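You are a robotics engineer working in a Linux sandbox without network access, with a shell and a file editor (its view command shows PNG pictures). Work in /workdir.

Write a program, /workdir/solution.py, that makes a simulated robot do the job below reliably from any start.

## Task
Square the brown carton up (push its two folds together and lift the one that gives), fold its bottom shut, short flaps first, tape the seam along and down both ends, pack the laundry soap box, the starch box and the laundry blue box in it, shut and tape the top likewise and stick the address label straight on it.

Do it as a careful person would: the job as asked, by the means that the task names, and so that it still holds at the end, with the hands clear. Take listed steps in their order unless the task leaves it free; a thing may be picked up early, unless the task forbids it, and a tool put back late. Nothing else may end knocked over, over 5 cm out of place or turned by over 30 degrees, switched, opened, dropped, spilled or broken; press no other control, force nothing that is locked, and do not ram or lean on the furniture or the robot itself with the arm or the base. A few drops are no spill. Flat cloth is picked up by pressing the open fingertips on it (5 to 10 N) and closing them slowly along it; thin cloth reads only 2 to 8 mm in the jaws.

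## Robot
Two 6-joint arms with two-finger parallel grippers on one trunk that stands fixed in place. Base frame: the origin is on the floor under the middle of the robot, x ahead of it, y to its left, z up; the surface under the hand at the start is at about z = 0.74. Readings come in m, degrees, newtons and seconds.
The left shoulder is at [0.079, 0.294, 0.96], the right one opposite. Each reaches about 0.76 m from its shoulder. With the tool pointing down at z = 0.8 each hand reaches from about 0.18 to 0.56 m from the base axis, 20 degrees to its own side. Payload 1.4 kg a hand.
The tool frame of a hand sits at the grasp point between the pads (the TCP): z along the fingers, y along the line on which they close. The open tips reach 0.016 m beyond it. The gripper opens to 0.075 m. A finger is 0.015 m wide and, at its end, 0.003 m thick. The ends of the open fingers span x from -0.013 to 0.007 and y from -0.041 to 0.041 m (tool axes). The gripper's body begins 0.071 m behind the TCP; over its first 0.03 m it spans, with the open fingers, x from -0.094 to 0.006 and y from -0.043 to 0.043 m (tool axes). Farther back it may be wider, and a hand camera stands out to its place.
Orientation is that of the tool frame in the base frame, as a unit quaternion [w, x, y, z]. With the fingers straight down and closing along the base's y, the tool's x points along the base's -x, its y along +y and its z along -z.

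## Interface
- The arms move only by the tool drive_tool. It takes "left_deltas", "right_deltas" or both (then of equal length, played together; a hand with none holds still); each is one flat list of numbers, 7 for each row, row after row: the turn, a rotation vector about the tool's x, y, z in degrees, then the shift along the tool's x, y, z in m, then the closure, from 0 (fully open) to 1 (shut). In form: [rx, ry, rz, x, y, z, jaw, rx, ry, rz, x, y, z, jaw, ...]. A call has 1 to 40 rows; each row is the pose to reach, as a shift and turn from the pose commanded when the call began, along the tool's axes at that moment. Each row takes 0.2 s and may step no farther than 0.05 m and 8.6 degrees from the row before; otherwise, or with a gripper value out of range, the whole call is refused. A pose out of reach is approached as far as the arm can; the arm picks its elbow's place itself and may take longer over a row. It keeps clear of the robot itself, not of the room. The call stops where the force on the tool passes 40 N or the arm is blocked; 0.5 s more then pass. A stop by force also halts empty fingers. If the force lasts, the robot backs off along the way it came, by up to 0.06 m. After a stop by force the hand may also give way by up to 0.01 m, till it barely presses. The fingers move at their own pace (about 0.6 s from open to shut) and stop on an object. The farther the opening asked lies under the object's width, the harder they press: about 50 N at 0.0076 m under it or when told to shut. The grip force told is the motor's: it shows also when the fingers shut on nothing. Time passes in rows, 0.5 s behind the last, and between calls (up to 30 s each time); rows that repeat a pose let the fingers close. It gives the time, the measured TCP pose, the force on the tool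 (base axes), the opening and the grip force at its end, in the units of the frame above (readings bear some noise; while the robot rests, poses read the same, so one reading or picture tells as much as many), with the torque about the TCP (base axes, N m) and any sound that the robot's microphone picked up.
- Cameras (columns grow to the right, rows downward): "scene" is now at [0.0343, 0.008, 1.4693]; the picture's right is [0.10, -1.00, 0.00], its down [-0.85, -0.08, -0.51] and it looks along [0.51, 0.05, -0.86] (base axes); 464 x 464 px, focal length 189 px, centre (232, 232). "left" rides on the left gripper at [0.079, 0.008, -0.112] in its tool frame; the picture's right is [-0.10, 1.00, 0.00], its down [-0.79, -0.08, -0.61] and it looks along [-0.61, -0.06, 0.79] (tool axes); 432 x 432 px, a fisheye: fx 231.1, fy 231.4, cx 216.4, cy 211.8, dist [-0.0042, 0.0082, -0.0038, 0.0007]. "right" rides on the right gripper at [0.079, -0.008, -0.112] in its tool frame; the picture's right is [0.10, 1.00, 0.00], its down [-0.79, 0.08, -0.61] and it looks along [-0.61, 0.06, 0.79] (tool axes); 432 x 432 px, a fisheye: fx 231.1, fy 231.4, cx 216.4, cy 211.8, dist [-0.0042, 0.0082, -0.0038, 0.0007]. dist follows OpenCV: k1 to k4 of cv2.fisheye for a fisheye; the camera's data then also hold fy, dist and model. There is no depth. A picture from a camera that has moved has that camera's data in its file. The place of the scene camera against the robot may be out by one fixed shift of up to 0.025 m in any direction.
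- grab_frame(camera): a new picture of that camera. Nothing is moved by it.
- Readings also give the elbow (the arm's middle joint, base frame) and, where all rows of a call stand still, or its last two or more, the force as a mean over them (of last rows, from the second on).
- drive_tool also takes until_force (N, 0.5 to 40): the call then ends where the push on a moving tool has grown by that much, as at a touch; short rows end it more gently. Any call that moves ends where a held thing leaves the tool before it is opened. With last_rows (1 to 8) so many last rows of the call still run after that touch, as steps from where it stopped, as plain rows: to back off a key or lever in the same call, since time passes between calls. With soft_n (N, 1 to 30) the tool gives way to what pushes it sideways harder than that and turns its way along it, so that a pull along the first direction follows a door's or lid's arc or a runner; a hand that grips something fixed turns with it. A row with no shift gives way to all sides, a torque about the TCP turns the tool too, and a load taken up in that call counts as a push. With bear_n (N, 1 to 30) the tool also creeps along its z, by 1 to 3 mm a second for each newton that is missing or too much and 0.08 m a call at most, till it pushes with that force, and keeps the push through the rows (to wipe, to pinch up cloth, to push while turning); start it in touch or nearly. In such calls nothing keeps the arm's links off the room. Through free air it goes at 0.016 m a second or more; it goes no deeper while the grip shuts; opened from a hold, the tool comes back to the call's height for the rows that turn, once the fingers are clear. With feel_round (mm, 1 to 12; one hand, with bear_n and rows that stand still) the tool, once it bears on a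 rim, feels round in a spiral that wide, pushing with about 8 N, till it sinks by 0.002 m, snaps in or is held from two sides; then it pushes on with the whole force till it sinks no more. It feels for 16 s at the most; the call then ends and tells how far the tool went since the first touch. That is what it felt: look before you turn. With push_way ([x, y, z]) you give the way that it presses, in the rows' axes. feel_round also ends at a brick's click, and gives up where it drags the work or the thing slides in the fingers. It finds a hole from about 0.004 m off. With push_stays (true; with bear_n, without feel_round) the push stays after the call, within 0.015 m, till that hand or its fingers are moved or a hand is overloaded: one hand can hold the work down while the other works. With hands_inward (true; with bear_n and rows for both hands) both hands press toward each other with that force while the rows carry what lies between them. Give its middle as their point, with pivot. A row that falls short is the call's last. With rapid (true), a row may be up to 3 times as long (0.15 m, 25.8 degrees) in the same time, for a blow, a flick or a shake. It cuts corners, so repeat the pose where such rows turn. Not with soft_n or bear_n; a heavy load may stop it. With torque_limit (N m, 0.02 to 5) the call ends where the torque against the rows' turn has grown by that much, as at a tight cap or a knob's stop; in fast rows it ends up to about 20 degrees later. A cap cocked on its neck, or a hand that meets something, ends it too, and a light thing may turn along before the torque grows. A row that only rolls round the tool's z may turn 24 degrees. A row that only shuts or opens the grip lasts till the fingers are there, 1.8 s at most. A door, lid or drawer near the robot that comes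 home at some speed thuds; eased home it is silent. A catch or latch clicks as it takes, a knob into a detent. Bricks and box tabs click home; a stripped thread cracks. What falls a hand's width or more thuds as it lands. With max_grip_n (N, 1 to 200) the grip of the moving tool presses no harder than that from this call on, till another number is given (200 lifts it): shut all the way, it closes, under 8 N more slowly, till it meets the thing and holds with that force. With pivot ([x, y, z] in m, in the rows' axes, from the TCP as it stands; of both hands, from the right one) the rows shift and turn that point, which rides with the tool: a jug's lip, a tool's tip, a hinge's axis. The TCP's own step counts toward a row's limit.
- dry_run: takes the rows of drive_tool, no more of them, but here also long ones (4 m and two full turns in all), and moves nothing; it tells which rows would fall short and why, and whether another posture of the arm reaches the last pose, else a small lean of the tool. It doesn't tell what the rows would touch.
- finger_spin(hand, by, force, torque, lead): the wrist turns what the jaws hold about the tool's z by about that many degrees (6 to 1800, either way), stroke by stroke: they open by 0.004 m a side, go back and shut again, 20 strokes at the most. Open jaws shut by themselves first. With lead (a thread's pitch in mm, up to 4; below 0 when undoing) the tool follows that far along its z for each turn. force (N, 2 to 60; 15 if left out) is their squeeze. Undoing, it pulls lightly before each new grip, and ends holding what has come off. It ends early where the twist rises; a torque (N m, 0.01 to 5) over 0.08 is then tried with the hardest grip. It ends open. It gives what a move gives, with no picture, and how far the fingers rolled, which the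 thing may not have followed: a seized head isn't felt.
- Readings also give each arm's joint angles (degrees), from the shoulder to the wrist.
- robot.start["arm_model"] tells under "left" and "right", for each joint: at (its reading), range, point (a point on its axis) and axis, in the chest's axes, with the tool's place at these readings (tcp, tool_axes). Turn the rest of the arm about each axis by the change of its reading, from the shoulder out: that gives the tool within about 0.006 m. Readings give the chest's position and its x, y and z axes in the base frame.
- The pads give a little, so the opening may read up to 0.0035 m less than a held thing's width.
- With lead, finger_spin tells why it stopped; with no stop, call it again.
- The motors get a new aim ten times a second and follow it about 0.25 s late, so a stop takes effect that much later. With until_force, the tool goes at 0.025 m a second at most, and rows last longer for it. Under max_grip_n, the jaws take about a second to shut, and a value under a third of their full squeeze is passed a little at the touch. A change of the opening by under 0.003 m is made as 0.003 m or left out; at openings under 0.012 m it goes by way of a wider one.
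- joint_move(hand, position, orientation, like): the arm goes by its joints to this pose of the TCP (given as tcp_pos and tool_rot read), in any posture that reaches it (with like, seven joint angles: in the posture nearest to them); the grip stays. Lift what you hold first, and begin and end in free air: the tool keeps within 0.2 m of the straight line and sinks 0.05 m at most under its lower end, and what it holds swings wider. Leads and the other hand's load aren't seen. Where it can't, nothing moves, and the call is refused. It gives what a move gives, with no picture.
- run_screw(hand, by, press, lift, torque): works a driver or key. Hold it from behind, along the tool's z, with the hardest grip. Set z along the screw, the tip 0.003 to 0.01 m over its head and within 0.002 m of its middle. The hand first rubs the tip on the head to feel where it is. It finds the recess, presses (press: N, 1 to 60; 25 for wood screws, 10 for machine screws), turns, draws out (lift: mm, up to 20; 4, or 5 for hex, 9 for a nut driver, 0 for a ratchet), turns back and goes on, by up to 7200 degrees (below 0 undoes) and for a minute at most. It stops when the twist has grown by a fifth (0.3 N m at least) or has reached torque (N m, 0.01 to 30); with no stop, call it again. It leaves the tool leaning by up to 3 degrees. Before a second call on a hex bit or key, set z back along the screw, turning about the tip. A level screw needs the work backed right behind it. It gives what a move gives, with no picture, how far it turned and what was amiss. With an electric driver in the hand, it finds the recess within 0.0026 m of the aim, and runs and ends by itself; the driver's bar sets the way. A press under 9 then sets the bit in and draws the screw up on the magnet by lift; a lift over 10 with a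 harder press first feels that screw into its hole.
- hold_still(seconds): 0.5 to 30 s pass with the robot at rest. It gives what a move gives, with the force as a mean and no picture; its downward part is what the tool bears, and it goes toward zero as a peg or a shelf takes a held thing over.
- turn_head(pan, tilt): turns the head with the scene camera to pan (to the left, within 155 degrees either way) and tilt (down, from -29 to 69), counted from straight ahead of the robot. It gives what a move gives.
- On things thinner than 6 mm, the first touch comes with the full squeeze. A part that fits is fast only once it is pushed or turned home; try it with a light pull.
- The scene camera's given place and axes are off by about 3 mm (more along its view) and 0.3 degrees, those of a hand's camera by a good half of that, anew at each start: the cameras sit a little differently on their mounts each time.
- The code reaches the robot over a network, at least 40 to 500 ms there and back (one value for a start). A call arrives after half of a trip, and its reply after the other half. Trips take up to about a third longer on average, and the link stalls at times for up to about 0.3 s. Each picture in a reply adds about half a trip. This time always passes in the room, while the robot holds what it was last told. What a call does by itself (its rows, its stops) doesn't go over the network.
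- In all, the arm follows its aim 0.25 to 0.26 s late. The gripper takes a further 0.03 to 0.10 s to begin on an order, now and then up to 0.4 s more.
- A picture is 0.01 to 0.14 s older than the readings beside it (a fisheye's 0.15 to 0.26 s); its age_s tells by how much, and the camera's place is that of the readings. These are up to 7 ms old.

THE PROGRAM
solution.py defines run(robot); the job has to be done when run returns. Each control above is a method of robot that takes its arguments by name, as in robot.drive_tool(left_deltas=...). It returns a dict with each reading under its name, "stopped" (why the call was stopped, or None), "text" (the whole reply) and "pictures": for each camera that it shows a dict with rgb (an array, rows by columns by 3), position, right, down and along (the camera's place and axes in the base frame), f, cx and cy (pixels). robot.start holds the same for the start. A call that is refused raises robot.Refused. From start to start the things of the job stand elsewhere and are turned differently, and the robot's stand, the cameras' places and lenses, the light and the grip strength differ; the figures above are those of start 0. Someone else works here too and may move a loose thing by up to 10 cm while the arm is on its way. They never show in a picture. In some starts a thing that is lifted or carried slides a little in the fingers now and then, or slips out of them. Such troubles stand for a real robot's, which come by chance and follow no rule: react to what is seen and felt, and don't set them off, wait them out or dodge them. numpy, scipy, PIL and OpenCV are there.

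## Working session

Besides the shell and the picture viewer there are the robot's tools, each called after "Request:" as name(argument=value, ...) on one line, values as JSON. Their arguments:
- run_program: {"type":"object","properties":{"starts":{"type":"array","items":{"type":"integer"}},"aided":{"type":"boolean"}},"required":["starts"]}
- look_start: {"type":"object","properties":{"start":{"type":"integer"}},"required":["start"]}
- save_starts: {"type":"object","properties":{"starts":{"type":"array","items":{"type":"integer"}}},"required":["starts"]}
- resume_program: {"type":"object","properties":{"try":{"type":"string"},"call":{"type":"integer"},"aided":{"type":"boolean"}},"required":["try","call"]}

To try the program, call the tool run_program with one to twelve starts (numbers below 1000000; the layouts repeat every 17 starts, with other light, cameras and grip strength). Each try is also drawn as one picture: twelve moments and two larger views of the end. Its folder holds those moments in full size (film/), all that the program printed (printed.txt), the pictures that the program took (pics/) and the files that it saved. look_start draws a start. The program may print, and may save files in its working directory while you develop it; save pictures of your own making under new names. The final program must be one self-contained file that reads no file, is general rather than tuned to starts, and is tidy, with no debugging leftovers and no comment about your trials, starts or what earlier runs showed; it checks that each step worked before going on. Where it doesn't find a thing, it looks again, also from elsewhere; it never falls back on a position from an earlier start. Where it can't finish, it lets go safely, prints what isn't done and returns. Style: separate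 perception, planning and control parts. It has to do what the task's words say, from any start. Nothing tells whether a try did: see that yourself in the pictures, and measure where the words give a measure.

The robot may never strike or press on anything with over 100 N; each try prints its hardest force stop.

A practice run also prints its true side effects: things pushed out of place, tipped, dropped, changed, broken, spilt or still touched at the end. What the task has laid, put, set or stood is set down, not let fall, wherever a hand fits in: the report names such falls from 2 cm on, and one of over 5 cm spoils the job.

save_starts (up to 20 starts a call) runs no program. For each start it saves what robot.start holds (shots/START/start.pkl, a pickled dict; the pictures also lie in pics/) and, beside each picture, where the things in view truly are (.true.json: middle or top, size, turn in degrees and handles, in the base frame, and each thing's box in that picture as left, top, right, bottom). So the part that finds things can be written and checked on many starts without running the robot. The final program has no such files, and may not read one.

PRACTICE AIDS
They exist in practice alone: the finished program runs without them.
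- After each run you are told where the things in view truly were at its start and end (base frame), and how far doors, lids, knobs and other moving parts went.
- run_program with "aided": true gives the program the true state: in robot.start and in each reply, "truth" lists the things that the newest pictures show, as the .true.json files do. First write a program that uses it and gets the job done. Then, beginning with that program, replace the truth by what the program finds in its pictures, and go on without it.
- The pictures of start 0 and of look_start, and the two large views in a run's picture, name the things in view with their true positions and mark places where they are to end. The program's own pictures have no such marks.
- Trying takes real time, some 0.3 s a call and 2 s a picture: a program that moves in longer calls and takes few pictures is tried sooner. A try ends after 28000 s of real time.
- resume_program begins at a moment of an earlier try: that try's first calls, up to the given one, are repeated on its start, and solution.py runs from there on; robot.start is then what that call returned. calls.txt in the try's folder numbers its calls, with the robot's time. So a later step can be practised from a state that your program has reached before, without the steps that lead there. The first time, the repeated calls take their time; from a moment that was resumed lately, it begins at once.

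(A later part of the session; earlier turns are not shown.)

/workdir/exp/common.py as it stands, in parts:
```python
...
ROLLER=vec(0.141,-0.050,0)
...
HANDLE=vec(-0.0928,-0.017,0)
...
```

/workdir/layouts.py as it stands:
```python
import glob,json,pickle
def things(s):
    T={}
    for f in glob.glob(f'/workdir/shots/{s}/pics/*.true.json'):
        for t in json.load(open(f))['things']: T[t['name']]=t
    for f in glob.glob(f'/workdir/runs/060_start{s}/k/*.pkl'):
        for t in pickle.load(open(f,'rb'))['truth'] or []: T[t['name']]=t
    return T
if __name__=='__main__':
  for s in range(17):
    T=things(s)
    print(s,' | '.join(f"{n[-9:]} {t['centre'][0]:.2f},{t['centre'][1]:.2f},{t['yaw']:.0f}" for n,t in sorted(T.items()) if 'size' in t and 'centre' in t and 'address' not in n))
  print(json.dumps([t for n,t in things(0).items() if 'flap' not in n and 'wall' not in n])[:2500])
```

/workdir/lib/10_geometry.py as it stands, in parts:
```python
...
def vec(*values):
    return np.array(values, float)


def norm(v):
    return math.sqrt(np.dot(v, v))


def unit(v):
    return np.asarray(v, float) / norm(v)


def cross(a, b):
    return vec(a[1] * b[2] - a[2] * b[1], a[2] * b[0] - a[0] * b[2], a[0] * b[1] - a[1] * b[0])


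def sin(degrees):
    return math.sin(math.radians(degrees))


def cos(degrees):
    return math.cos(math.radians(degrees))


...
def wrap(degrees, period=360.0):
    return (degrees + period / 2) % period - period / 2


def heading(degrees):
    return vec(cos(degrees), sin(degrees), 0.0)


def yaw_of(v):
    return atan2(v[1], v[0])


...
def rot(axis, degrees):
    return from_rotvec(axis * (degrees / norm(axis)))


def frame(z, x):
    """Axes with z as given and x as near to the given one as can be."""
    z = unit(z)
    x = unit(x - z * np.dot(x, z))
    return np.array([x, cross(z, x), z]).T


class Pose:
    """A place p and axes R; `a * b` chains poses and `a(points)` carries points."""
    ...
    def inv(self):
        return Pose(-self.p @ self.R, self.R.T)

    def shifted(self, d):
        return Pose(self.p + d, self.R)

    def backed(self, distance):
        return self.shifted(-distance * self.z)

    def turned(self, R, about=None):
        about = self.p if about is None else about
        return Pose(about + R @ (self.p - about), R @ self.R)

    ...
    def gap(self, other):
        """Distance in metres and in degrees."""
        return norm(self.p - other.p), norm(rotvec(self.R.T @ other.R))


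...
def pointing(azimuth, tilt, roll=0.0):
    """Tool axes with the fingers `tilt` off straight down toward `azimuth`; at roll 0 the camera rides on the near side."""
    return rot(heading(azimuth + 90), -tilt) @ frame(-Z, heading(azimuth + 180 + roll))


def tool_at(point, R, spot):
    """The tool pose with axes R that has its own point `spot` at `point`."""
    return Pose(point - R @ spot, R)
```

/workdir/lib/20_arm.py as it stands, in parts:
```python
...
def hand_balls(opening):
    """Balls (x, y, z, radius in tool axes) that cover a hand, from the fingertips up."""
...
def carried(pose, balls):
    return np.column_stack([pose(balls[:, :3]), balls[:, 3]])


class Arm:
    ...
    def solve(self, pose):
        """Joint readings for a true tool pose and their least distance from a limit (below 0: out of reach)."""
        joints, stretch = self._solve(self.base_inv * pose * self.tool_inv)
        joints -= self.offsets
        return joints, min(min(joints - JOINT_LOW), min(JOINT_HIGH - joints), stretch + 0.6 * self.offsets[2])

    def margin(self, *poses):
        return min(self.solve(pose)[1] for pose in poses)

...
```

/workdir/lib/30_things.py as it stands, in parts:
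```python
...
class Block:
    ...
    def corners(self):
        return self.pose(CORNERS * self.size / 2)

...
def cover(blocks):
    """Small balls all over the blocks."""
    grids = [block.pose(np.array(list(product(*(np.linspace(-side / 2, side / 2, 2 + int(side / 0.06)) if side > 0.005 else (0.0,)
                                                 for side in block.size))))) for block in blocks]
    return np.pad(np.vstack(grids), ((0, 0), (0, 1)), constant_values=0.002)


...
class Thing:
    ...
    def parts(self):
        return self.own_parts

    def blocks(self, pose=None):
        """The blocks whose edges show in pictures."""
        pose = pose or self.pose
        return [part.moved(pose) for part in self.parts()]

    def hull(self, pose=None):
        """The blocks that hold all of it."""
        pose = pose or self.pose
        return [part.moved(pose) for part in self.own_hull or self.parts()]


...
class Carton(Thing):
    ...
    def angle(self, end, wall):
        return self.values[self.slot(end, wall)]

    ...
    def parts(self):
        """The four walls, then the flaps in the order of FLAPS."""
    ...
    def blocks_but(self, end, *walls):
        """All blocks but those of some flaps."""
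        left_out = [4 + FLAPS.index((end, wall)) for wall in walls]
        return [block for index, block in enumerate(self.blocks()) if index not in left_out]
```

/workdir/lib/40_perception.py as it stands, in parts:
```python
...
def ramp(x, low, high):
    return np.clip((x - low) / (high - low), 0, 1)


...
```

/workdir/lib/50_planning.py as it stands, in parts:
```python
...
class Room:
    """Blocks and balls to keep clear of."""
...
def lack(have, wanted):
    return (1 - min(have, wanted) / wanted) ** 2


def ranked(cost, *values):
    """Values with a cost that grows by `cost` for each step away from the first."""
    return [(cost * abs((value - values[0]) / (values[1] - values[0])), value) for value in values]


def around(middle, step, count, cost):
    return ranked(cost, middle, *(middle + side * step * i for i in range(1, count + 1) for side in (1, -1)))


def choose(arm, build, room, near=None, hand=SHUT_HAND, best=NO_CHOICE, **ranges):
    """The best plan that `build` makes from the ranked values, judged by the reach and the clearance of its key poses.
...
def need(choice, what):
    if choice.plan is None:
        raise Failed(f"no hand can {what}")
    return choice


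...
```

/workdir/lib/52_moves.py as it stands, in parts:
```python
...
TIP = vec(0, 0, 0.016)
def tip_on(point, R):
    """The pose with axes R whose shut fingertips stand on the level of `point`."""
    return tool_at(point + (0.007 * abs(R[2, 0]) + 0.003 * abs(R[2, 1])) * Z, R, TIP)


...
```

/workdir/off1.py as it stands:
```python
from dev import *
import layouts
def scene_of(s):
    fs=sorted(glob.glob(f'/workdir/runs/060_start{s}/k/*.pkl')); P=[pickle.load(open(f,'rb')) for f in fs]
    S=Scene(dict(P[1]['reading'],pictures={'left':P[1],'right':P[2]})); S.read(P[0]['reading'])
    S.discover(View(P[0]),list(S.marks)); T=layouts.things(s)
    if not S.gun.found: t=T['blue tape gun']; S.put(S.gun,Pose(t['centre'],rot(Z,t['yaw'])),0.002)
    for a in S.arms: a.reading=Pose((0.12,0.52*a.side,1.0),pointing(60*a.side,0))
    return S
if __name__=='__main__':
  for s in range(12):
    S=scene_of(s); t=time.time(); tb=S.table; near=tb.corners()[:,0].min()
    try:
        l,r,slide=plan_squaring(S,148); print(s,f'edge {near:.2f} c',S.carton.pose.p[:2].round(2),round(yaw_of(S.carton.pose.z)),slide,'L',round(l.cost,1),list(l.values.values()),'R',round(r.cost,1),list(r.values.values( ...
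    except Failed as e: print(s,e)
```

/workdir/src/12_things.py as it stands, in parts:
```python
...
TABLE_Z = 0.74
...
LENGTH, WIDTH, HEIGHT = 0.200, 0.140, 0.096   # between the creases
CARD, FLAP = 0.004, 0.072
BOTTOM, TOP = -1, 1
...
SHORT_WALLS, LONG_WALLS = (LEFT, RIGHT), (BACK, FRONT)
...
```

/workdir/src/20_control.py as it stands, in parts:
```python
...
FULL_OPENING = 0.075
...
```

```bash
cd /workdir && cat >> lib/52_moves.py <<'E'


def standing(place, yaw, end):
    """The carton's pose on the table with that end up; with its bottom up it stands on the top flaps."""
    return Pose((*place[:2], TABLE_Z + HEIGHT / 2 + (FLAP if end == BOTTOM else CARD / 2)), frame(end * Z, heading(yaw)))


def resting(carton, place, R, lift=0.0):
    """The carton's pose with axes R whose lowest corner is `lift` over the table."""
    lowest = min(block.corners()[:, 2].min() for block in carton.blocks(Pose(R=R)))
    return Pose((*place[:2], TABLE_Z + lift - lowest), R)


def swept_cost(scene, poses):
    room = Room.of(scene, None, (scene.carton, scene.table))
    return 25 * lack(room.gap(np.vstack([cover(scene.carton.blocks(pose)) for pose in poses])), 0.02)


def pinch(skew, camera, along, height):
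    """The tool in a flap's frame as it pinches the flap: from the free edge at `skew` 0, from an end at 90."""
    return tool_at(vec(along, 0, height), rot(Y, skew) @ frame(-Z, camera * X), vec(0, 0, 0.012))


def upper_wall(carton):
    return max(range(4), key=lambda wall: (carton.pose * carton.wall(wall)[0]).p[2])


Turn = namedtuple("Turn", "entry poses goal")


def plan_turn(scene, end, goal):
    """One hand pinches the upper flap of the lying carton and stands the carton up at `goal`, or half a turn from it."""
    carton, wall = scene.carton, upper_wall(scene.carton)
    start, axis = carton.pose, cross(end * carton.pose.z, Z)
    times = np.linspace(0, 1, 11)

    def build(way, camera, skew, bend, ease):
        grip = pinch(skew, camera, 0, 0.03)
        poses = [pose * carton.flap(end, wall, angle) * grip for pose, angle in zip(way[1:], np.interp(times, (0, ease), (bend, 0)))]

        def entry(depth):
            """The open hand with its tips so far in from the flap's edge, and the pinch."""
            held = carton.pose * carton.flap(end, wall, bend) * grip
            flap = carton.pose * carton.flap(end, wall, carton.angle(end, wall))
            return tool_at(flap(vec(0, 0, FLAP - depth)), held.R, TIP), held

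        return Turn(entry, poses + [way[-1] * carton.flap(end, wall, 0) * grip], way[-1]), [entry(-0.02)[0], *poses[::2], poses[-1].backed(0.05)]

    best = NO_CHOICE
    for flip, wait, lift in product((0, 180), (0.0, 0.3, 0.6), (0.015, 0.05)):
        yaw = wrap(yaw_of(goal.x) + flip - yaw_of(rot(axis, 90) @ start.x))
        if abs(yaw) < 130:
            turns = [rot(Z, yaw * ramp(t, wait, 1)) @ rot(axis, 90 * ramp(t, 0, 0.8)) @ start.R for t in times]
            way = [start] + [resting(carton, start.p + t * (goal.p - start.p), R, lift * ramp(t, 0, 0.2)) for t, R in zip(times, turns)]
            way.append(goal.turned(rot(Z, flip)))
            cost = swept_cost(scene, way[2:]) + 30 * lift
            for arm in scene.arms:
                best = choose(arm, build, Room.of(scene, arm, (carton, *scene.arms)), best=best, way=[(cost, way)], camera=ranked(0, 1, -1),
                              skew=around(0, 12, 3, 1.0), bend=ranked(1.0, -25, -35, -15, -45, -5), ease=ranked(0.2, 0.5, 0.9))
    return need(best, "stand the carton up")


def crease_moment(wall, angle):
    return (0.55 if wall in SHORT_WALLS else 0.8) * math.radians(0.384 * angle + 4.7)


FINGER_BACK = unit((-0.045, 0, -0.05))


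def plan_stroke(scene, end, wall, last):
    """The sloping back of the shut fingers rides a short flap down. The plan gives the pose and the load for an angle."""
    carton = scene.carton

    def build(side, along, roll):
        def at(angle):
            hinge, flap = carton.pose * carton.hinge(end, wall), carton.pose * carton.flap(end, wall, angle)
            tilt = np.interp(angle, (0, 50, 70, 80, 100, 122), (27, 37, 40, 38, 28, 20))
            lap = 0.024 * (angle <= 42 + tilt)
            point = flap(vec(along, -CARD / 2, FLAP - 0.024 + lap))
            force = 1.0 + crease_moment(wall, max(angle, 12)) / max(hinge.inv()(point)[1], 0.017)
            R = rot(hinge.y, side) @ pointing(yaw_of(hinge.y), -tilt, roll)
            return tool_at(point, R, TIP - 0.008 * X + lap * FINGER_BACK), (-force * Z, point)

        return at, (at(angle)[0] for angle in (70, 0, 50, last))

    best = NO_CHOICE
    for arm in scene.arms[::-1]:
        best = choose(arm, build, Room.of(scene, arm, (carton, *scene.arms)), Room(carton.blocks_but(end, *SHORT_WALLS)), best=best,
                      side=around(0, 8, 3, 0.7), along=around(0, 0.01, 2, 0.8), roll=around(0, 15, 2, 0.7))
    return need(best, "fold a short flap")


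def plan_holding(scene, end, wall):
    """The right hand's open fingers hold both short flaps down next to the long flap `wall`. The plan takes the height."""
    carton = scene.carton

    def build(lean, inset, turn):
        def at(height):
            hinge = carton.pose * carton.hinge(end, wall)
            return tool_at(hinge(vec(0, inset, height)), pointing(yaw_of(hinge.y) + turn, lean), TIP - 0.003 * X)

        return at, (at(0), at(0.09))

    room, near = Room.of(scene, scene.right, (carton, scene.left)), Room(carton.blocks_but(end, *SHORT_WALLS))
    return need(choose(scene.right, build, room, near, OPEN_HAND, lean=around(15, 8, 2, 1.0), inset=ranked(1.0, 0.04, 0.047, 0.033),
                       turn=around(0, 12, 1, 2.0)), "hold the short flaps")


def plan_end_pinch(scene, end, wall, goal=None, balls=None):
    """The left hand pinches an end of a long flap. The plan takes the flap's angle and the carton's pose."""
    carton = scene.carton

    def build(side, skew):
        def at(angle, pose=None):
            return (pose or carton.pose) * carton.flap(end, wall, angle) * pinch(side * skew, side, side * 0.072, 0.054)

        first = at(carton.angle(end, wall))
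        return at, [first, first.backed(0.05), at(45), at(82), *([at(42, goal), at(42, goal).backed(0.04)] if goal else [])]

    room = Room.of(scene, scene.left, (carton, scene.right), balls)
    return need(choose(scene.left, build, room, side=ranked(0, 1, -1), skew=around(75, 7.5, 3, 1.2)), "pinch a long flap")


def seam_of(carton, end):
    """A frame on the middle of the shut flaps, with x to the far end and z up."""
    pose = carton.pose
    return Pose(pose(end * (HEIGHT + CARD) / 2 * Z), frame(Z, pose.x * np.sign(pose.x @ heading(-20))))


def plan_pincer(scene, end):
    """The left hand's fingers press both long flaps down at the near end. The plan gives pose, point and opening for an angle."""
    def build(tilt, along):
        def at(angle, up=0.0):
            seam = seam_of(scene.carton, end)
            point = seam(vec(along, 0, 0.058 * cos(angle) + CARD / 2 * (sin(angle) - 1) + up))
            opening = min(2 * (FLAP - 0.058 * sin(angle)) + CARD * cos(angle), FULL_OPENING)
            return tool_at(point, pointing(yaw_of(seam.x), tilt), TIP + 0.002 * X), point, opening

        return at, (at(90)[0], at(43, 0.03)[0])

    room = Room.of(scene, scene.left, (scene.carton, scene.right))
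    return need(choose(scene.left, build, room, hand=OPEN_HAND, tilt=around(45, 7, 3, 0.5), along=ranked(1.0, -0.055, -0.065, -0.045)), "hold the seam")


def plan_touch(scene, arm, point, balls, opening=0.0, across=None):
    """Axes for a hand whose tips press down at `point`, clear of `balls`; if given, its fingers lie `across` a direction."""
    def build(azimuth, tilt):
        pose = tip_on(point, pointing(azimuth, tilt))
        return pose.R, (pose, pose.shifted(0.04 * Z))

    outward = yaw_of(point - arm.mount)
    azimuths = around(outward, 15, 5, 0.2) if across is None else ranked(0, across, across + 180)
    room = Room.of(scene, arm, (scene.carton, *scene.arms), balls)
    return need(choose(arm, build, room, hand=hand_balls(opening), azimuth=azimuths, tilt=ranked(0.7, 10, 25, 40, 52, 62, -5)), "press on the carton")


def gun_at(seam, x, z, lean):
    """The gun's pose with its roller at x, z of the seam's frame, leaning toward the near end."""
    return seam * tool_at(vec(x, 0, z), rot(Y, -lean) @ frame(-Y, -Z), ROLLER)


GUN_KEYS = ((0.116, -0.045, 11), (0.135, -0.03, 14), (0.1, 0.018, 13), (0, 0.012, 25), (-0.096, 0.012, 42), (-0.12, 0.005, 57),
            (-0.116, -0.055, 53), (-0.123, -0.06, 38))


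def plan_gun_grip(scene, end):
    """The right hand's pose in the gun's frame: one with which it takes the gun up and reaches all along the seam."""
    gun, seam = scene.gun, seam_of(scene.carton, end)

    def build(tilt, along):
        grip = Pose((along, HANDLE.pose.p[1], -0.002), pointing(0, tilt))
        return grip, [gun.pose * grip, (gun.pose * grip).shifted(0.07 * Z), *(gun_at(seam, *key) * grip for key in GUN_KEYS)]

    room = Room.of(scene, scene.right, (gun, scene.carton, scene.table, scene.left))
    return need(choose(scene.right, build, room, Room([scene.table]), hand_balls(0.02), tilt=around(30, 7.5, 4, 0.7),
                       along=ranked(2.0, -0.05, -0.07)), "work the tape gun")


def plan_squeeze(scene, slide):
    """Both hands hold the carton by its long walls and lay it over, with the open flaps to the robot.

    Returns the carton's way and, for each hand, a plan that gives the pose at a pose of the carton.
    """
    carton, start = scene.carton, scene.carton.pose
    seam = seam_of(carton, BOTTOM)
    way = [start] + [resting(carton, start.p + t * slide * seam.x, rot(seam.y, 90 * t) @ start.R, 0.015) for t in np.linspace(0, 1, 7)]
    way.append(way[-1].shifted(-0.015 * Z))
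    choices = []
    for arm in scene.arms:
        def build(inward, dip, camera, side=arm.side):
            z = cos(inward) * vec(cos(dip), 0, -sin(dip)) - side * sin(inward) * Y
            R = start.R.T @ seam.R @ frame(z, camera * Y)

            def at(pose, out=0.0):
                return pose * tool_at(start.R.T @ seam.y * side * (WIDTH / 2 + CARD + out + 0.007 * cos(inward)), R, TIP)

            return at, [at(start, 0.025), *(at(pose) for pose in way[1::2]), at(way[-1], 0.03)]

        room = Room.of(scene, arm, (carton, *scene.arms))
        choices.append(need(choose(arm, build, room, hand=hand_balls(0.055), inward=around(70, 8, 4, 0.7), dip=around(15, 15, 3, 0.5),
                                   camera=ranked(0, 1, -1)), "lay the carton over"))
    return way, choices


BOX_DEPTH = 0.015
SLOTS = (vec(-0.042, 0.0), vec(0.047, 0.031), vec(0.047, -0.031))


def box_grip(box, turn, tilt):
    """The tool in a box's frame; with a tilt below 0 the camera is raised."""
    return tool_at((box.height - BOX_DEPTH) * Z, pointing(turn, tilt), TIP)


def box_width(box, turn):
    return box.parts()[0].size[1 if turn % 180 == 0 else 0]


Carry = namedtuple("Carry", "grip width above goal")


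def plan_packing(scene, box, pose, arms):
    """Takes a box from `pose` to its place in the carton. `above` and `goal` give the box's poses."""
    carton, slot = scene.carton, SLOTS[scene.boxes.index(box)]
    width = box_width(box, 0)

    def build(turn, tilt, lean):
        grip = box_grip(box, turn, tilt)
        R = rot(X, lean * np.sign(slot[1])) @ rot(Z, turn + 180 * (slot[0] > 0))
        level = 1.5 * CARD - HEIGHT / 2 + box.height * cos(lean) + width / 2 * sin(lean)
        plan = Carry(grip, width, lambda: carton.pose * Pose((slot[0], slot[1] / 2, HEIGHT / 2 + FLAP + box.height + 0.025), R),
                     lambda: carton.pose * Pose((*slot, level), R))
        return plan, (plan.goal() * grip, plan.above() * grip, pose * grip, pose.shifted(0.06 * Z) * grip)

    best = NO_CHOICE
    for arm in arms:
        room, near = Room.of(scene, arm, (box, carton, scene.table, *scene.arms)), Room(carton.blocks() + [scene.table])
        best = choose(arm, build, room, near, hand_balls(width + 0.01), best, turn=ranked(0, 0, 180), tilt=around(-24, 5, 2, 0.5),
                      lean=ranked(0.5, 14, 18, 10, 22) if slot[1] else [(0, 0)])
    return best


def plan_handing_on(scene, box):
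    """Takes a box to a free place from which it can be packed."""
    size, room = box.parts()[0].size, Room.of(scene, None, (box, scene.table))
    spots = [Pose((x, y, box.pose.p[2]), rot(Z, yaw)) for x in np.arange(0.24, 0.52, 0.03) for y in np.arange(-0.15, 0.2, 0.03)
             for yaw in range(0, 180, 30)]
    spots = [(10 * norm(spot.p[:2] - (0.36, 0.02)) + 20 * lack(room.gap(cover(box.hull(spot))), 0.05), spot) for spot in spots
             if on_table(scene, box.hull(spot)[0].corners(), 0.02)]
    best = NO_CHOICE
    for cost, spot in sorted(spots, key=lambda item: item[0])[:60]:
        if cost < best.cost:
            cost += plan_packing(scene, box, spot, scene.arms).cost

        def build(flip, turn, tilt, spot=spot):
            grip, goal = box_grip(box, turn, tilt), spot.turned(rot(Z, flip))
            plan = Carry(grip, box_width(box, turn), lambda: goal.shifted(0.06 * Z), lambda: goal)
            return plan, (box.pose * grip, box.pose.shifted(0.06 * Z) * grip, goal * grip, plan.above() * grip)

        for arm in scene.arms:
            best = choose(arm, build, Room.of(scene, arm, (box, scene.table, *scene.arms)), Room([scene.table]), OPEN_HAND, best,
                          flip=[(cost, 0), (cost, 180)], turn=ranked(0, 0, 180) + [(3, 90), (3, 270)] * (size[0] < 0.065),
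                          tilt=ranked(0.5, 10, 20, 0, 30, -10, 40, 50))
    return need(best, f"take the {box.name}")


def on_table(scene, points, margin):
    return bool(np.all(np.abs(scene.table.pose.inv()(points)[:, :2]) < scene.table.size[:2] / 2 - margin))


def label_place(carton):
    """Where the label is to lie: square on the top, with the end that the hand holds toward the robot."""
    return seam_of(carton, TOP) * Pose((0, 0.025, 0.001), rot(Z, -90))


def plan_label(scene):
    """The left hand's pose in the label's frame: one with which it takes the label's free end and lays it on the carton."""
    source, place = scene.feeder.pose * LABEL.pose, label_place(scene.carton)

    def build(yaw, tilt, camera):
        R = frame(cos(tilt) * heading(90 + yaw) - sin(tilt) * Z, camera * heading(yaw))
        grip = tool_at(vec(np.clip(yaw / 30, -1, 1) * 0.022, 0.009 - LABEL.size[1] / 2, 0), R, vec(0, 0, 0.012))
        keys = [source * grip, (source * grip).backed(0.04), place * grip, (place * grip).backed(0.04), (place * grip).shifted(0.07 * Z)]
        return grip, keys

    room = Room.of(scene, scene.left, (scene.feeder, scene.carton, scene.right))
    return need(choose(scene.left, build, room, hand=hand_balls(0.026), yaw=around(0, 15, 3, 1.5), tilt=ranked(2.0, 14, 19, 24, 29),
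                       camera=ranked(0, 1, -1)), "take the label")
E
cat > off2.py <<'E'
from off1 import *
S=scene_of(0); C=S.carton
for t in S.things():
    if t not in (C,S.gun,S.feeder): t.found=False
S.gun.put(Pose((0.47,-0.55,0.769),rot(Z,5))); S.feeder.put(Pose((0.6,0.14,0.7775),rot(Z,-90))); S.gun.found=False; S.feeder.found=False
C.values[SQUARE]=90
def cost(f,*a):
    try: r=f(*a); return r.cost if hasattr(r,'cost') else sum(c.cost for c in r[1])
    except Failed: return 45
def longs(C): return sorted(LONG_WALLS,key=lambda w:-(C.pose*C.wall(w)[0]).p@heading(yaw_of(C.pose.x)+90))
def fold(end):
    a,b=longs(C)
    c=[cost(plan_stroke,S,end,w,130) for w in SHORT_WALLS]+[cost(plan_holding,S,end,b)]+[cost(plan_end_pinch,S,end,w) for w in (a,b)]
    if end==TOP: c+=[plan_packing(S,bx,Pose((0.35,-0.4,0.76)),[S.right]).cost for bx in S.boxes[:2]]
    return c
def tape(end):
    c=[cost(plan_gun_grip,S,end),cost(plan_pincer,S,end)]
    c+=[cost(plan_touch,S,S.left,seam_of(C,end)(vec(0.02,0.03,0)),None)]
    c+=[cost(plan_squeeze,S,0) if end==BOTTOM else cost(plan_label,S)]
    return c
what,end=sys.argv[1],int(sys.argv[2]); f={'fold':fold,'tape':tape}[what]
for x in (0.33,0.39,0.45,0.51):
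    for y in (-0.04,-0.12,-0.2,-0.28):
        out=[]
        for yaw in (range(-100,-29,14) if what=='fold' else range(-40,31,10)):
            C.put(standing((x,y),yaw,end)); out.append((sum(c:=f(end)),yaw,c))
        b=min(out); print(x,y,' '.join(f'{o[0]:3.0f}' for o in out),'best',b[1],np.round(b[2]).astype(int),flush=True)
E
(python3 off2.py tape -1 > /tmp/a1; python3 off2.py tape 1 >/tmp/a2) & (python3 off2.py fold -1 >/tmp/a3; python3 off2.py fold 1 >/tmp/a4); wait; for i in 1 2 3 4; do echo; cat /tmp/a$i; done
```

```text
0.33 -0.04  73  56  52  54  50  50  18 103 best 20 [ 2 10  0  6]
0.33 -0.12  72  58  57  50  49  74  97 111 best 0 [45  1  1  3]
0.33 -0.2  91  60  50  65  98  97 105 136 best -20 [45  1  1  2]
0.33 -0.28 104  67  98  99 101 137 137 137 best -30 [45 15  2  5]
0.39 -0.04  91  59  53  48  48  10  60 136 best 10 [7 0 1 2]
0.39 -0.12  91  57  49  48  48  53 136 136 best -10 [45  0  1  2]
0.39 -0.2  92  53  48  50  69 107 136 136 best -20 [45  0  1  1]
0.39 -0.28  93  52  63  97 137 137 137 137 best -30 [45  1  2  4]
0.45 -0.04  91  91  53  47  46  54  61 136 best 0 [45  0  1  1]
0.45 -0.12  91  91  49  48  14  93 136 136 best 0 [10  0  1  3]
0.45 -0.2  92  92  50  12  67 137 137 137 best -10 [7 1 2 2]
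0.45 -0.28 101  95  12 107 137 137 137 137 best -20 [4 2 2 4]
0.51 -0.04  91  91  91  47  47  52  92 136 best 0 [45  0  1  1]
0.51 -0.12  92  92  92  49  54  65 136 136 best -10 [45  0  2  2]
0.51 -0.2  93  93  63  58 106 137 137 137 best -10 [45  2  2  9]
0.51 -0.28 136 136 186 180 180 180 147 141 best -40 [45  2 45 45]

0.33 -0.04  50  55  57  63  70  82  82  68 best -40 [45  1  0  4]
0.33 -0.12  51  55  56  57  58  75 135 135 best -40 [45  1  1  4]
0.33 -0.2  52  55  57  65 103 123 136 136 best -40 [45  1  1  4]
0.33 -0.28  58  75 101 102 104 129 136 136 best -40 [45  6  2  4]
0.39 -0.04  50  50  51  51  55  57  21  77 best 20 [ 8  1  0 12]
0.39 -0.12  49  50  52  54  54  26 107 136 best 10 [13  2  1 10]
0.39 -0.2  49  51  51  60  90 102 112 136 best -40 [45  0  1  3]
0.39 -0.28  51  53  64  89 101 104 121 137 best -40 [45  0  2  4]
0.45 -0.04  48  48  48  48  48  17  48  56 best 10 [14  0  1  2]
0.45 -0.12  48  48  48  48  51  52  97  99 best -40 [45  0  1  2]
0.45 -0.2  49  49  50  52  16  97  98 107 best 0 [9 2 1 4]
0.45 -0.28  49  51  24  30  97  97 100 114 best -20 [16  2  2  4]
0.51 -0.04  48  48  47  47  47  47  46  64 best 20 [45  0  1  1]
0.51 -0.12  48  48  47  47  47  48  96  96 best -20 [45  0  1  1]
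0.51 -0.2  48  48  48  21  49  96  96  97 best -10 [17  1  2  1]
0.51 -0.28  92  92  60 107 100  97  97  98 best -20 [12  2 45  1]

0.33 -0.04 120  80  54  25  44  97 best -58 [ 5  1  1 14  4]
0.33 -0.12  41  26  18  26  74  98 best -72 [5 1 1 9 2]
0.33 -0.2  13  11  11  21  79 108 best -72 [4 3 1 3 1]
0.33 -0.28   7   7   8  30 110 135 best -86 [3 3 1 0 0]
0.39 -0.04  77  71  54  19  13  26 best -44 [1 4 1 4 4]
0.39 -0.12  29  16  13  12  13  26 best -58 [2 3 1 4 2]
0.39 -0.2  10   9   9   9  15  61 best -72 [3 3 1 2 0]
0.39 -0.28   9   7   7   9  43 150 best -86 [3 3 1 0 0]
0.45 -0.04 118  35  24  18  18  63 best -58 [3 1 5 7 1]
0.45 -0.12  70  11   9   8  12  60 best -58 [1 3 1 3 0]
0.45 -0.2  11   7   5   7  18  61 best -72 [1 3 1 0 0]
0.45 -0.28  54   7   7  11  57  89 best -86 [3 3 1 0 0]
0.51 -0.04 185  77  49  25  68  91 best -58 [ 3  5 13  4  0]
0.51 -0.12  87  22  15  17  57  68 best -72 [ 3  1 11  0  0]
0.51 -0.2  66   8   7  13  61  69 best -72 [1 3 4 0 0]
0.51 -0.28  59  15   9  53  66  82 best -72 [1 5 3 0 0]

0.33 -0.04 208 157 155 165 178 162 best -72 [ 5  2  1 45 12 45 45]
0.33 -0.12 154 146 147 161 166 164 best -86 [ 3  4  1 45  3 45 45]
0.33 -0.2 145 143 146 138 162 194 best -58 [ 1  5  1 45 14 45 26]
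0.33 -0.28 100 109 146 162 195 205 best -100 [ 5  1  1  2  0 45 45]
0.39 -0.04 202 160 145 144 167 162 best -58 [ 3  1  1 45  4 45 45]
0.39 -0.12 158 143 144 133 132 168 best -44 [ 1  5  1 45 16 45 19]
0.39 -0.2 104 115 136 119 128 188 best -100 [ 4  2  1  5  1 45 45]
0.39 -0.28  98  98 103 145 161 212 best -100 [ 5  1  1  0  0 45 45]
0.45 -0.04 165 155 144 136 123 167 best -44 [ 1  5  1 45  6 45 20]
0.45 -0.12 120 144 114 115 121 151 best -72 [ 3  1  1 18  0 45 45]
0.45 -0.2 101 101  87  82 115 142 best -58 [ 1  5  1  9  1 45 19]
0.45 -0.28 145  97  97  99 126 219 best -86 [ 3  3  1  0  0 45 45]
0.51 -0.04 208 121 144 130  96 132 best -44 [ 1 17  3  7  3 45 19]
0.51 -0.12 167 101  97  78  81 150 best -58 [ 1  4  1  4  1 45 22]
0.51 -0.2 145  95  79  72  95 149 best -58 [ 1  5  1  1  0 45 19]
0.51 -0.28 187 104  97 101 147 157 best -72 [ 1  5  1  0  0 45 45]
```

```bash
cd /workdir && cat > off3.py <<'E'
from off1 import *
S=scene_of(0); C=S.carton; C.values[SQUARE]=90; A=S.right
for end in (-1,1):
  for place,yaw,tilt in (((0.42,-0.18),-5,30),((0.42,-0.18),-5,50),((0.42,-0.18),-15,50)):
    C.put(standing(place,yaw,end)); seam=seam_of(C,end); grip=Pose((-0.05,-0.018,-0.002),pointing(0,tilt)); print(end,place,yaw,tilt)
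    for k in [GUN_KEYS[i] for i in (0,3,5,6,7)]:
        j,m=A.solve(gun_at(seam,*k)*grip); print('  ',k,j.round().astype(int),round(m))
for end in (-1,1):
  for x in (0.33,0.37,0.41,0.45,0.49):
    out=''
    for y in (-0.04,-0.1,-0.16,-0.22,-0.28):
        best=(-99,)
        for yaw in range(-40,31,2):
            C.put(standing((x,y),yaw,end)); seam=seam_of(C,end); G=[gun_at(seam,*k) for k in GUN_KEYS]
            for tilt in (0,10,20,30,40,50,60):
                grip=Pose((-0.05,-0.018,-0.002),pointing(0,tilt)); best=max(best,(round(A.margin(*[g*grip for g in G])),yaw,tilt))
        out+=f'{str(best):16}'
    print(end,x,out)
E
python3 off3.py
```

```text
-1 (0.42, -0.18) -5 30
   (0.116, -0.045, 11) [-7 40 61 71 30 87] 17
   (0, 0.012, 25) [ -8  -4 109  55  29  85] 27
   (-0.12, 0.005, 57) [-20 -70 155  63  19  63] 17
   (-0.116, -0.055, 53) [-17 -70 166  49  22  71] 9
   (-0.123, -0.06, 38) [-12 -49 155  47  26  77] 20
-1 (0.42, -0.18) -5 50
   (0.116, -0.045, 11) [-3 37 54 77 50 92] 11
   (0, 0.012, 25) [ -2 -10 104  59  51  93] 25
   (-0.12, 0.005, 57) [ 74 -87 151  56 121 129] -11
   (-0.116, -0.055, 53) [ 27 -95 161  52  77 109] -7
   (-0.123, -0.06, 38) [  5 -64 150  51  56  99] 19
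-1 (0.42, -0.18) -15 50
   (0.116, -0.045, 11) [ -5  27  69  65  53 102] 16
   (0, 0.012, 25) [  3 -17 110  51  59 109] 9
   (-0.12, 0.005, 57) [ 98 -62 149  53 147 158] -40
   (-0.116, -0.055, 53) [ 84 -71 162  40 135 147] -29
   (-0.123, -0.06, 38) [ 45 -65 152  40  95 133] -15
1 (0.42, -0.18) -5 30
   (0.116, -0.045, 11) [-7 41 75 56 30 87] 28
   (0, 0.012, 25) [ -8  -2 123  38  29  85] 27
   (-0.12, 0.005, 57) [-20 -78 171  55  19  63] 4
   (-0.116, -0.055, 53) [-17 -70 182  32  22  71] -7
   (-0.123, -0.06, 38) [-12 -42 170  25  26  77] 5
1 (0.42, -0.18) -5 50
   (0.116, -0.045, 11) [-3 35 72 60 50 92] 26
   (0, 0.012, 25) [ -2 -11 120  44  51  93] 25
   (-0.12, 0.005, 57) [  74 -105  165   59  121  129] -17
   (-0.116, -0.055, 53) [  27 -119  175   62   77  109] -31
   (-0.123, -0.06, 38) [  5 -70 167  40  56  99] 8
1 (0.42, -0.18) -15 50
   (0.116, -0.045, 11) [ -5  27  85  49  53 102] 16
   (0, 0.012, 25) [  3 -18 127  35  59 109] 9
   (-0.12, 0.005, 57) [ 98 -67 165  41 147 158] -40
   (-0.116, -0.055, 53) [ 84 -76 178  30 135 147] -29
   (-0.123, -0.06, 38) [ 45 -70 169  29  95 133] -15
-1 0.33 (9, 20, 30)     (-7, 8, 10)     (-19, -8, 30)   (-23, -20, 50)  (-19, -36, 40)  
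-1 0.37 (5, 16, 30)     (8, 8, 30)      (3, -4, 10)     (-22, -18, 40)  (-23, -30, 30)  
-1 0.41 (3, 12, 20)     (5, 6, 30)      (8, -2, 30)     (4, -14, 20)    (6, -24, 20)    
-1 0.45 (1, 4, 20)      (3, 0, 30)      (6, -8, 40)     (6, -12, 30)    (8, -20, 20)    
-1 0.49 (-5, -2, 20)    (-1, -2, 10)    (2, -8, 10)     (3, -16, 30)    (5, -26, 40)    
1 0.33 (10, 24, 20)    (6, 12, 10)     (-1, -2, 10)    (-6, -20, 20)   (-8, -34, 10)   
1 0.37 (7, 22, 20)     (8, 12, 20)     (7, 0, 10)      (3, -12, 10)    (1, -24, 10)    
1 0.41 (1, 14, 10)     (7, 12, 20)     (10, 2, 20)     (7, -10, 10)    (7, -20, 10)    
1 0.45 (2, 10, 10)     (0, 6, 10)      (4, 2, 20)      (7, -8, 20)     (11, -16, 20)   
1 0.49 (-1, 0, 30)     (0, 0, 10)      (-1, -4, 20)    (1, -10, 20)    (1, -18, 10)    
```

```bash
cd /workdir && cat > off3.py <<'E'
from off1 import *
S=scene_of(0); C=S.carton; C.values[SQUARE]=90; A=S.right
for rev in (0,180):
 for end in (-1,1):
  for x in (0.33,0.39,0.45,0.51):
    out=''
    for y in (-0.04,-0.12,-0.2,-0.28):
        res=[]
        for yaw in range(-180,180,6):
            if rev==0 and -45<yaw<30: continue
            seam=Pose((x,y,0.84+0.07*(end<0)),rot(Z,yaw)); G=[gun_at(seam,*k) for k in GUN_KEYS]
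            res.append(max((round(A.margin(*[g*Pose((-0.06,-0.018,-0.002),pointing(0,tilt,rev)) for g in G])),yaw,tilt) for tilt in (-30,-15,0,15,30,45,60)))
        ok=[r[1] for r in res if r[0]>8]
        out+=f'{str(max(res)):16}{str((min(ok),max(ok))) if ok else "":13}'
    print(rev,end,x,out)
E
python3 off3.py
```

```text
0 -1 0.33 (-26, 30, 30)                (-32, 42, 60)                (-33, 30, 60)                (-23, -48, 60)               
0 -1 0.39 (-31, -102, -15)             (-36, -108, -15)             (-32, -48, 15)               (-27, -48, 15)               
0 -1 0.45 (-30, -108, -15)             (-32, -114, -15)             (-31, -48, 15)               (-23, -48, 15)               
0 -1 0.51 (-32, -102, -30)             (-29, -126, -15)             (-29, -132, -15)             (-23, -48, 30)               
0 1 0.33 (-3, 30, 30)                 (-12, 42, 60)                (-16, 42, 60)                (-19, 30, 60)                
0 1 0.39 (-21, 30, 60)                (-20, 30, 60)                (-26, 30, 60)                (-30, -54, 15)               
0 1 0.45 (-38, -102, -15)             (-38, -48, 15)               (-31, -48, 15)               (-26, -54, 15)               
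0 1 0.51 (-34, -108, -15)             (-36, -48, 30)               (-30, -48, 30)               (-23, -48, 30)               
180 -1 0.33 (30, -24, 15)   (-90, 12)    (24, -48, 0)    (-90, 0)     (20, -60, 0)    (-96, -24)   (19, -78, 0)    (-108, -48)  
180 -1 0.39 (35, -30, 15)   (-90, 0)     (30, -42, 15)   (-102, 0)    (25, -48, 15)   (-108, -12)  (24, -78, 0)    (-120, -30)  
180 -1 0.45 (43, -36, 15)   (-90, -12)   (37, -48, 15)   (-102, -12)  (33, -54, 15)   (-114, -18)  (33, -66, 15)   (-126, -30)  
180 -1 0.51 (48, -42, 15)   (-84, -12)   (46, -48, 15)   (-102, -18)  (41, -60, 15)   (-114, -30)  (39, -66, 15)   (-126, -42)  
180 1 0.33 (27, -30, 15)   (-90, 18)    (21, 0, 45)     (-72, 0)     (16, -30, 45)   (-78, -18)   (14, -42, 30)   (-84, -36)   
180 1 0.39 (34, -36, 15)   (-90, 0)     (27, -48, 15)   (-102, 0)    (22, -60, 15)   (-96, -12)   (21, -36, 45)   (-102, -24)  
180 1 0.45 (36, -30, 30)   (-84, -12)   (33, -48, 15)   (-102, -12)  (31, -60, 15)   (-114, -18)  (30, -72, 15)   (-132, -30)  
180 1 0.51 (43, -30, 30)   (-78, -18)   (38, -42, 30)   (-96, -24)   (37, -66, 15)   (-108, -30)  (35, -60, 30)   (-120, -36)  
```

```bash
cd /workdir && cat > off3.py <<'E'
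from off1 import *
S=scene_of(0); C=S.carton; C.values[SQUARE]=90; A=S.right
C.put(standing((0.42,-0.18),-55,TOP)); near=Room(C.blocks())
for box,slot in zip(S.boxes,SLOTS):
  width=box_width(box,0)
  for tilt in (-14,-19,-24,-30):
    lean=14*(slot[1]!=0); grip=box_grip(box,0,tilt); R=rot(X,lean*np.sign(slot[1]))@rot(Z,180*(slot[0]>0))
    level=1.5*CARD-HEIGHT/2+box.height*cos(lean)+width/2*sin(lean)
    out=''
    for P in (C.pose*Pose((*slot,level),R)*grip, C.pose*Pose((slot[0],slot[1]/2,HEIGHT/2+FLAP+box.height+0.025),R)*grip):
        j,m=A.solve(P); b=carried(P,hand_balls(width+0.01)); g=[near.gap(x[None]) for x in b]; k=np.argmin(g)
        out+=f'{j.round().astype(int)} {m:.0f} gap {g[k]:.3f} {hand_balls(width+0.01)[k].round(3)} | '
    print(box.name[-8:],tilt,out)
E
python3 off3.py
```

```text
soap box -14 [12 43 98 45 77 67] 43 gap -0.011 [ 0.086  0.    -0.121  0.024] | [12 29 74 82 77 67] 6 gap 0.054 [-0.006  0.031  0.014  0.002] | 
soap box -19 [10 46 95 48 73 64] 40 gap 0.002 [ 0.086  0.    -0.121  0.024] | [10 32 73 84 73 64] 4 gap 0.053 [-0.006 -0.031  0.014  0.002] | 
soap box -24 [ 9 49 92 51 69 61] 37 gap -0.000 [-0.042  0.    -0.163  0.031] | [ 9 34 71 86 69 61] 2 gap 0.053 [-0.006  0.031  0.014  0.002] | 
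soap box -30 [ 7 53 88 55 64 58] 33 gap -0.016 [-0.042  0.    -0.19   0.031] | [ 7 37 69 89 64 58] -1 gap 0.053 [-0.006 -0.031  0.014  0.002] | 
arch box -14 [  24   32  116   15  101 -101] 17 gap -0.007 [ 0.086  0.    -0.121  0.024] | [  24   12   99   53  101 -101] 17 gap 0.057 [-0.006 -0.03   0.014  0.002] | 
arch box -19 [ 26  33 117  13 107 -99] 19 gap -0.001 [-0.082 -0.04  -0.061  0.013] | [ 26  12 101  51 107 -99] 19 gap 0.056 [-0.006 -0.03   0.014  0.002] | 
arch box -24 [ 28  35 117  11 112 -97] 21 gap -0.003 [-0.082 -0.04  -0.061  0.013] | [ 28  12 102  49 112 -97] 21 gap 0.056 [-0.006 -0.03   0.014  0.002] | 
arch box -30 [ 31  37 117  10 119 -95] 23 gap -0.010 [-0.042  0.    -0.163  0.031] | [ 31  13 104  47 119 -95] 23 gap 0.055 [-0.006 -0.03   0.014  0.002] | 
blue box -14 [  25   41  100   50  106 -100] 18 gap -0.009 [ 0.086  0.    -0.121  0.024] | [  25   31   72   88  106 -100] -0 gap 0.056 [-0.006  0.028  0.014  0.002] | 
blue box -19 [ 27  41 102  48 111 -99] 19 gap 0.001 [ 0.086  0.    -0.121  0.024] | [ 27  30  75  86 111 -98] 2 gap 0.055 [-0.006  0.028  0.014  0.002] | 
blue box -24 [ 29  42 103  46 115 -97] 21 gap -0.001 [-0.082  0.038 -0.061  0.013] | [ 29  29  79  83 115 -97] 5 gap 0.055 [-0.006  0.028  0.014  0.002] | 
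blue box -30 [ 31  43 105  44 121 -95] 23 gap -0.011 [-0.042  0.    -0.19   0.031] | [ 31  29  82  80 121 -94] 8 gap 0.054 [-0.006  0.028  0.014  0.002] | 
```

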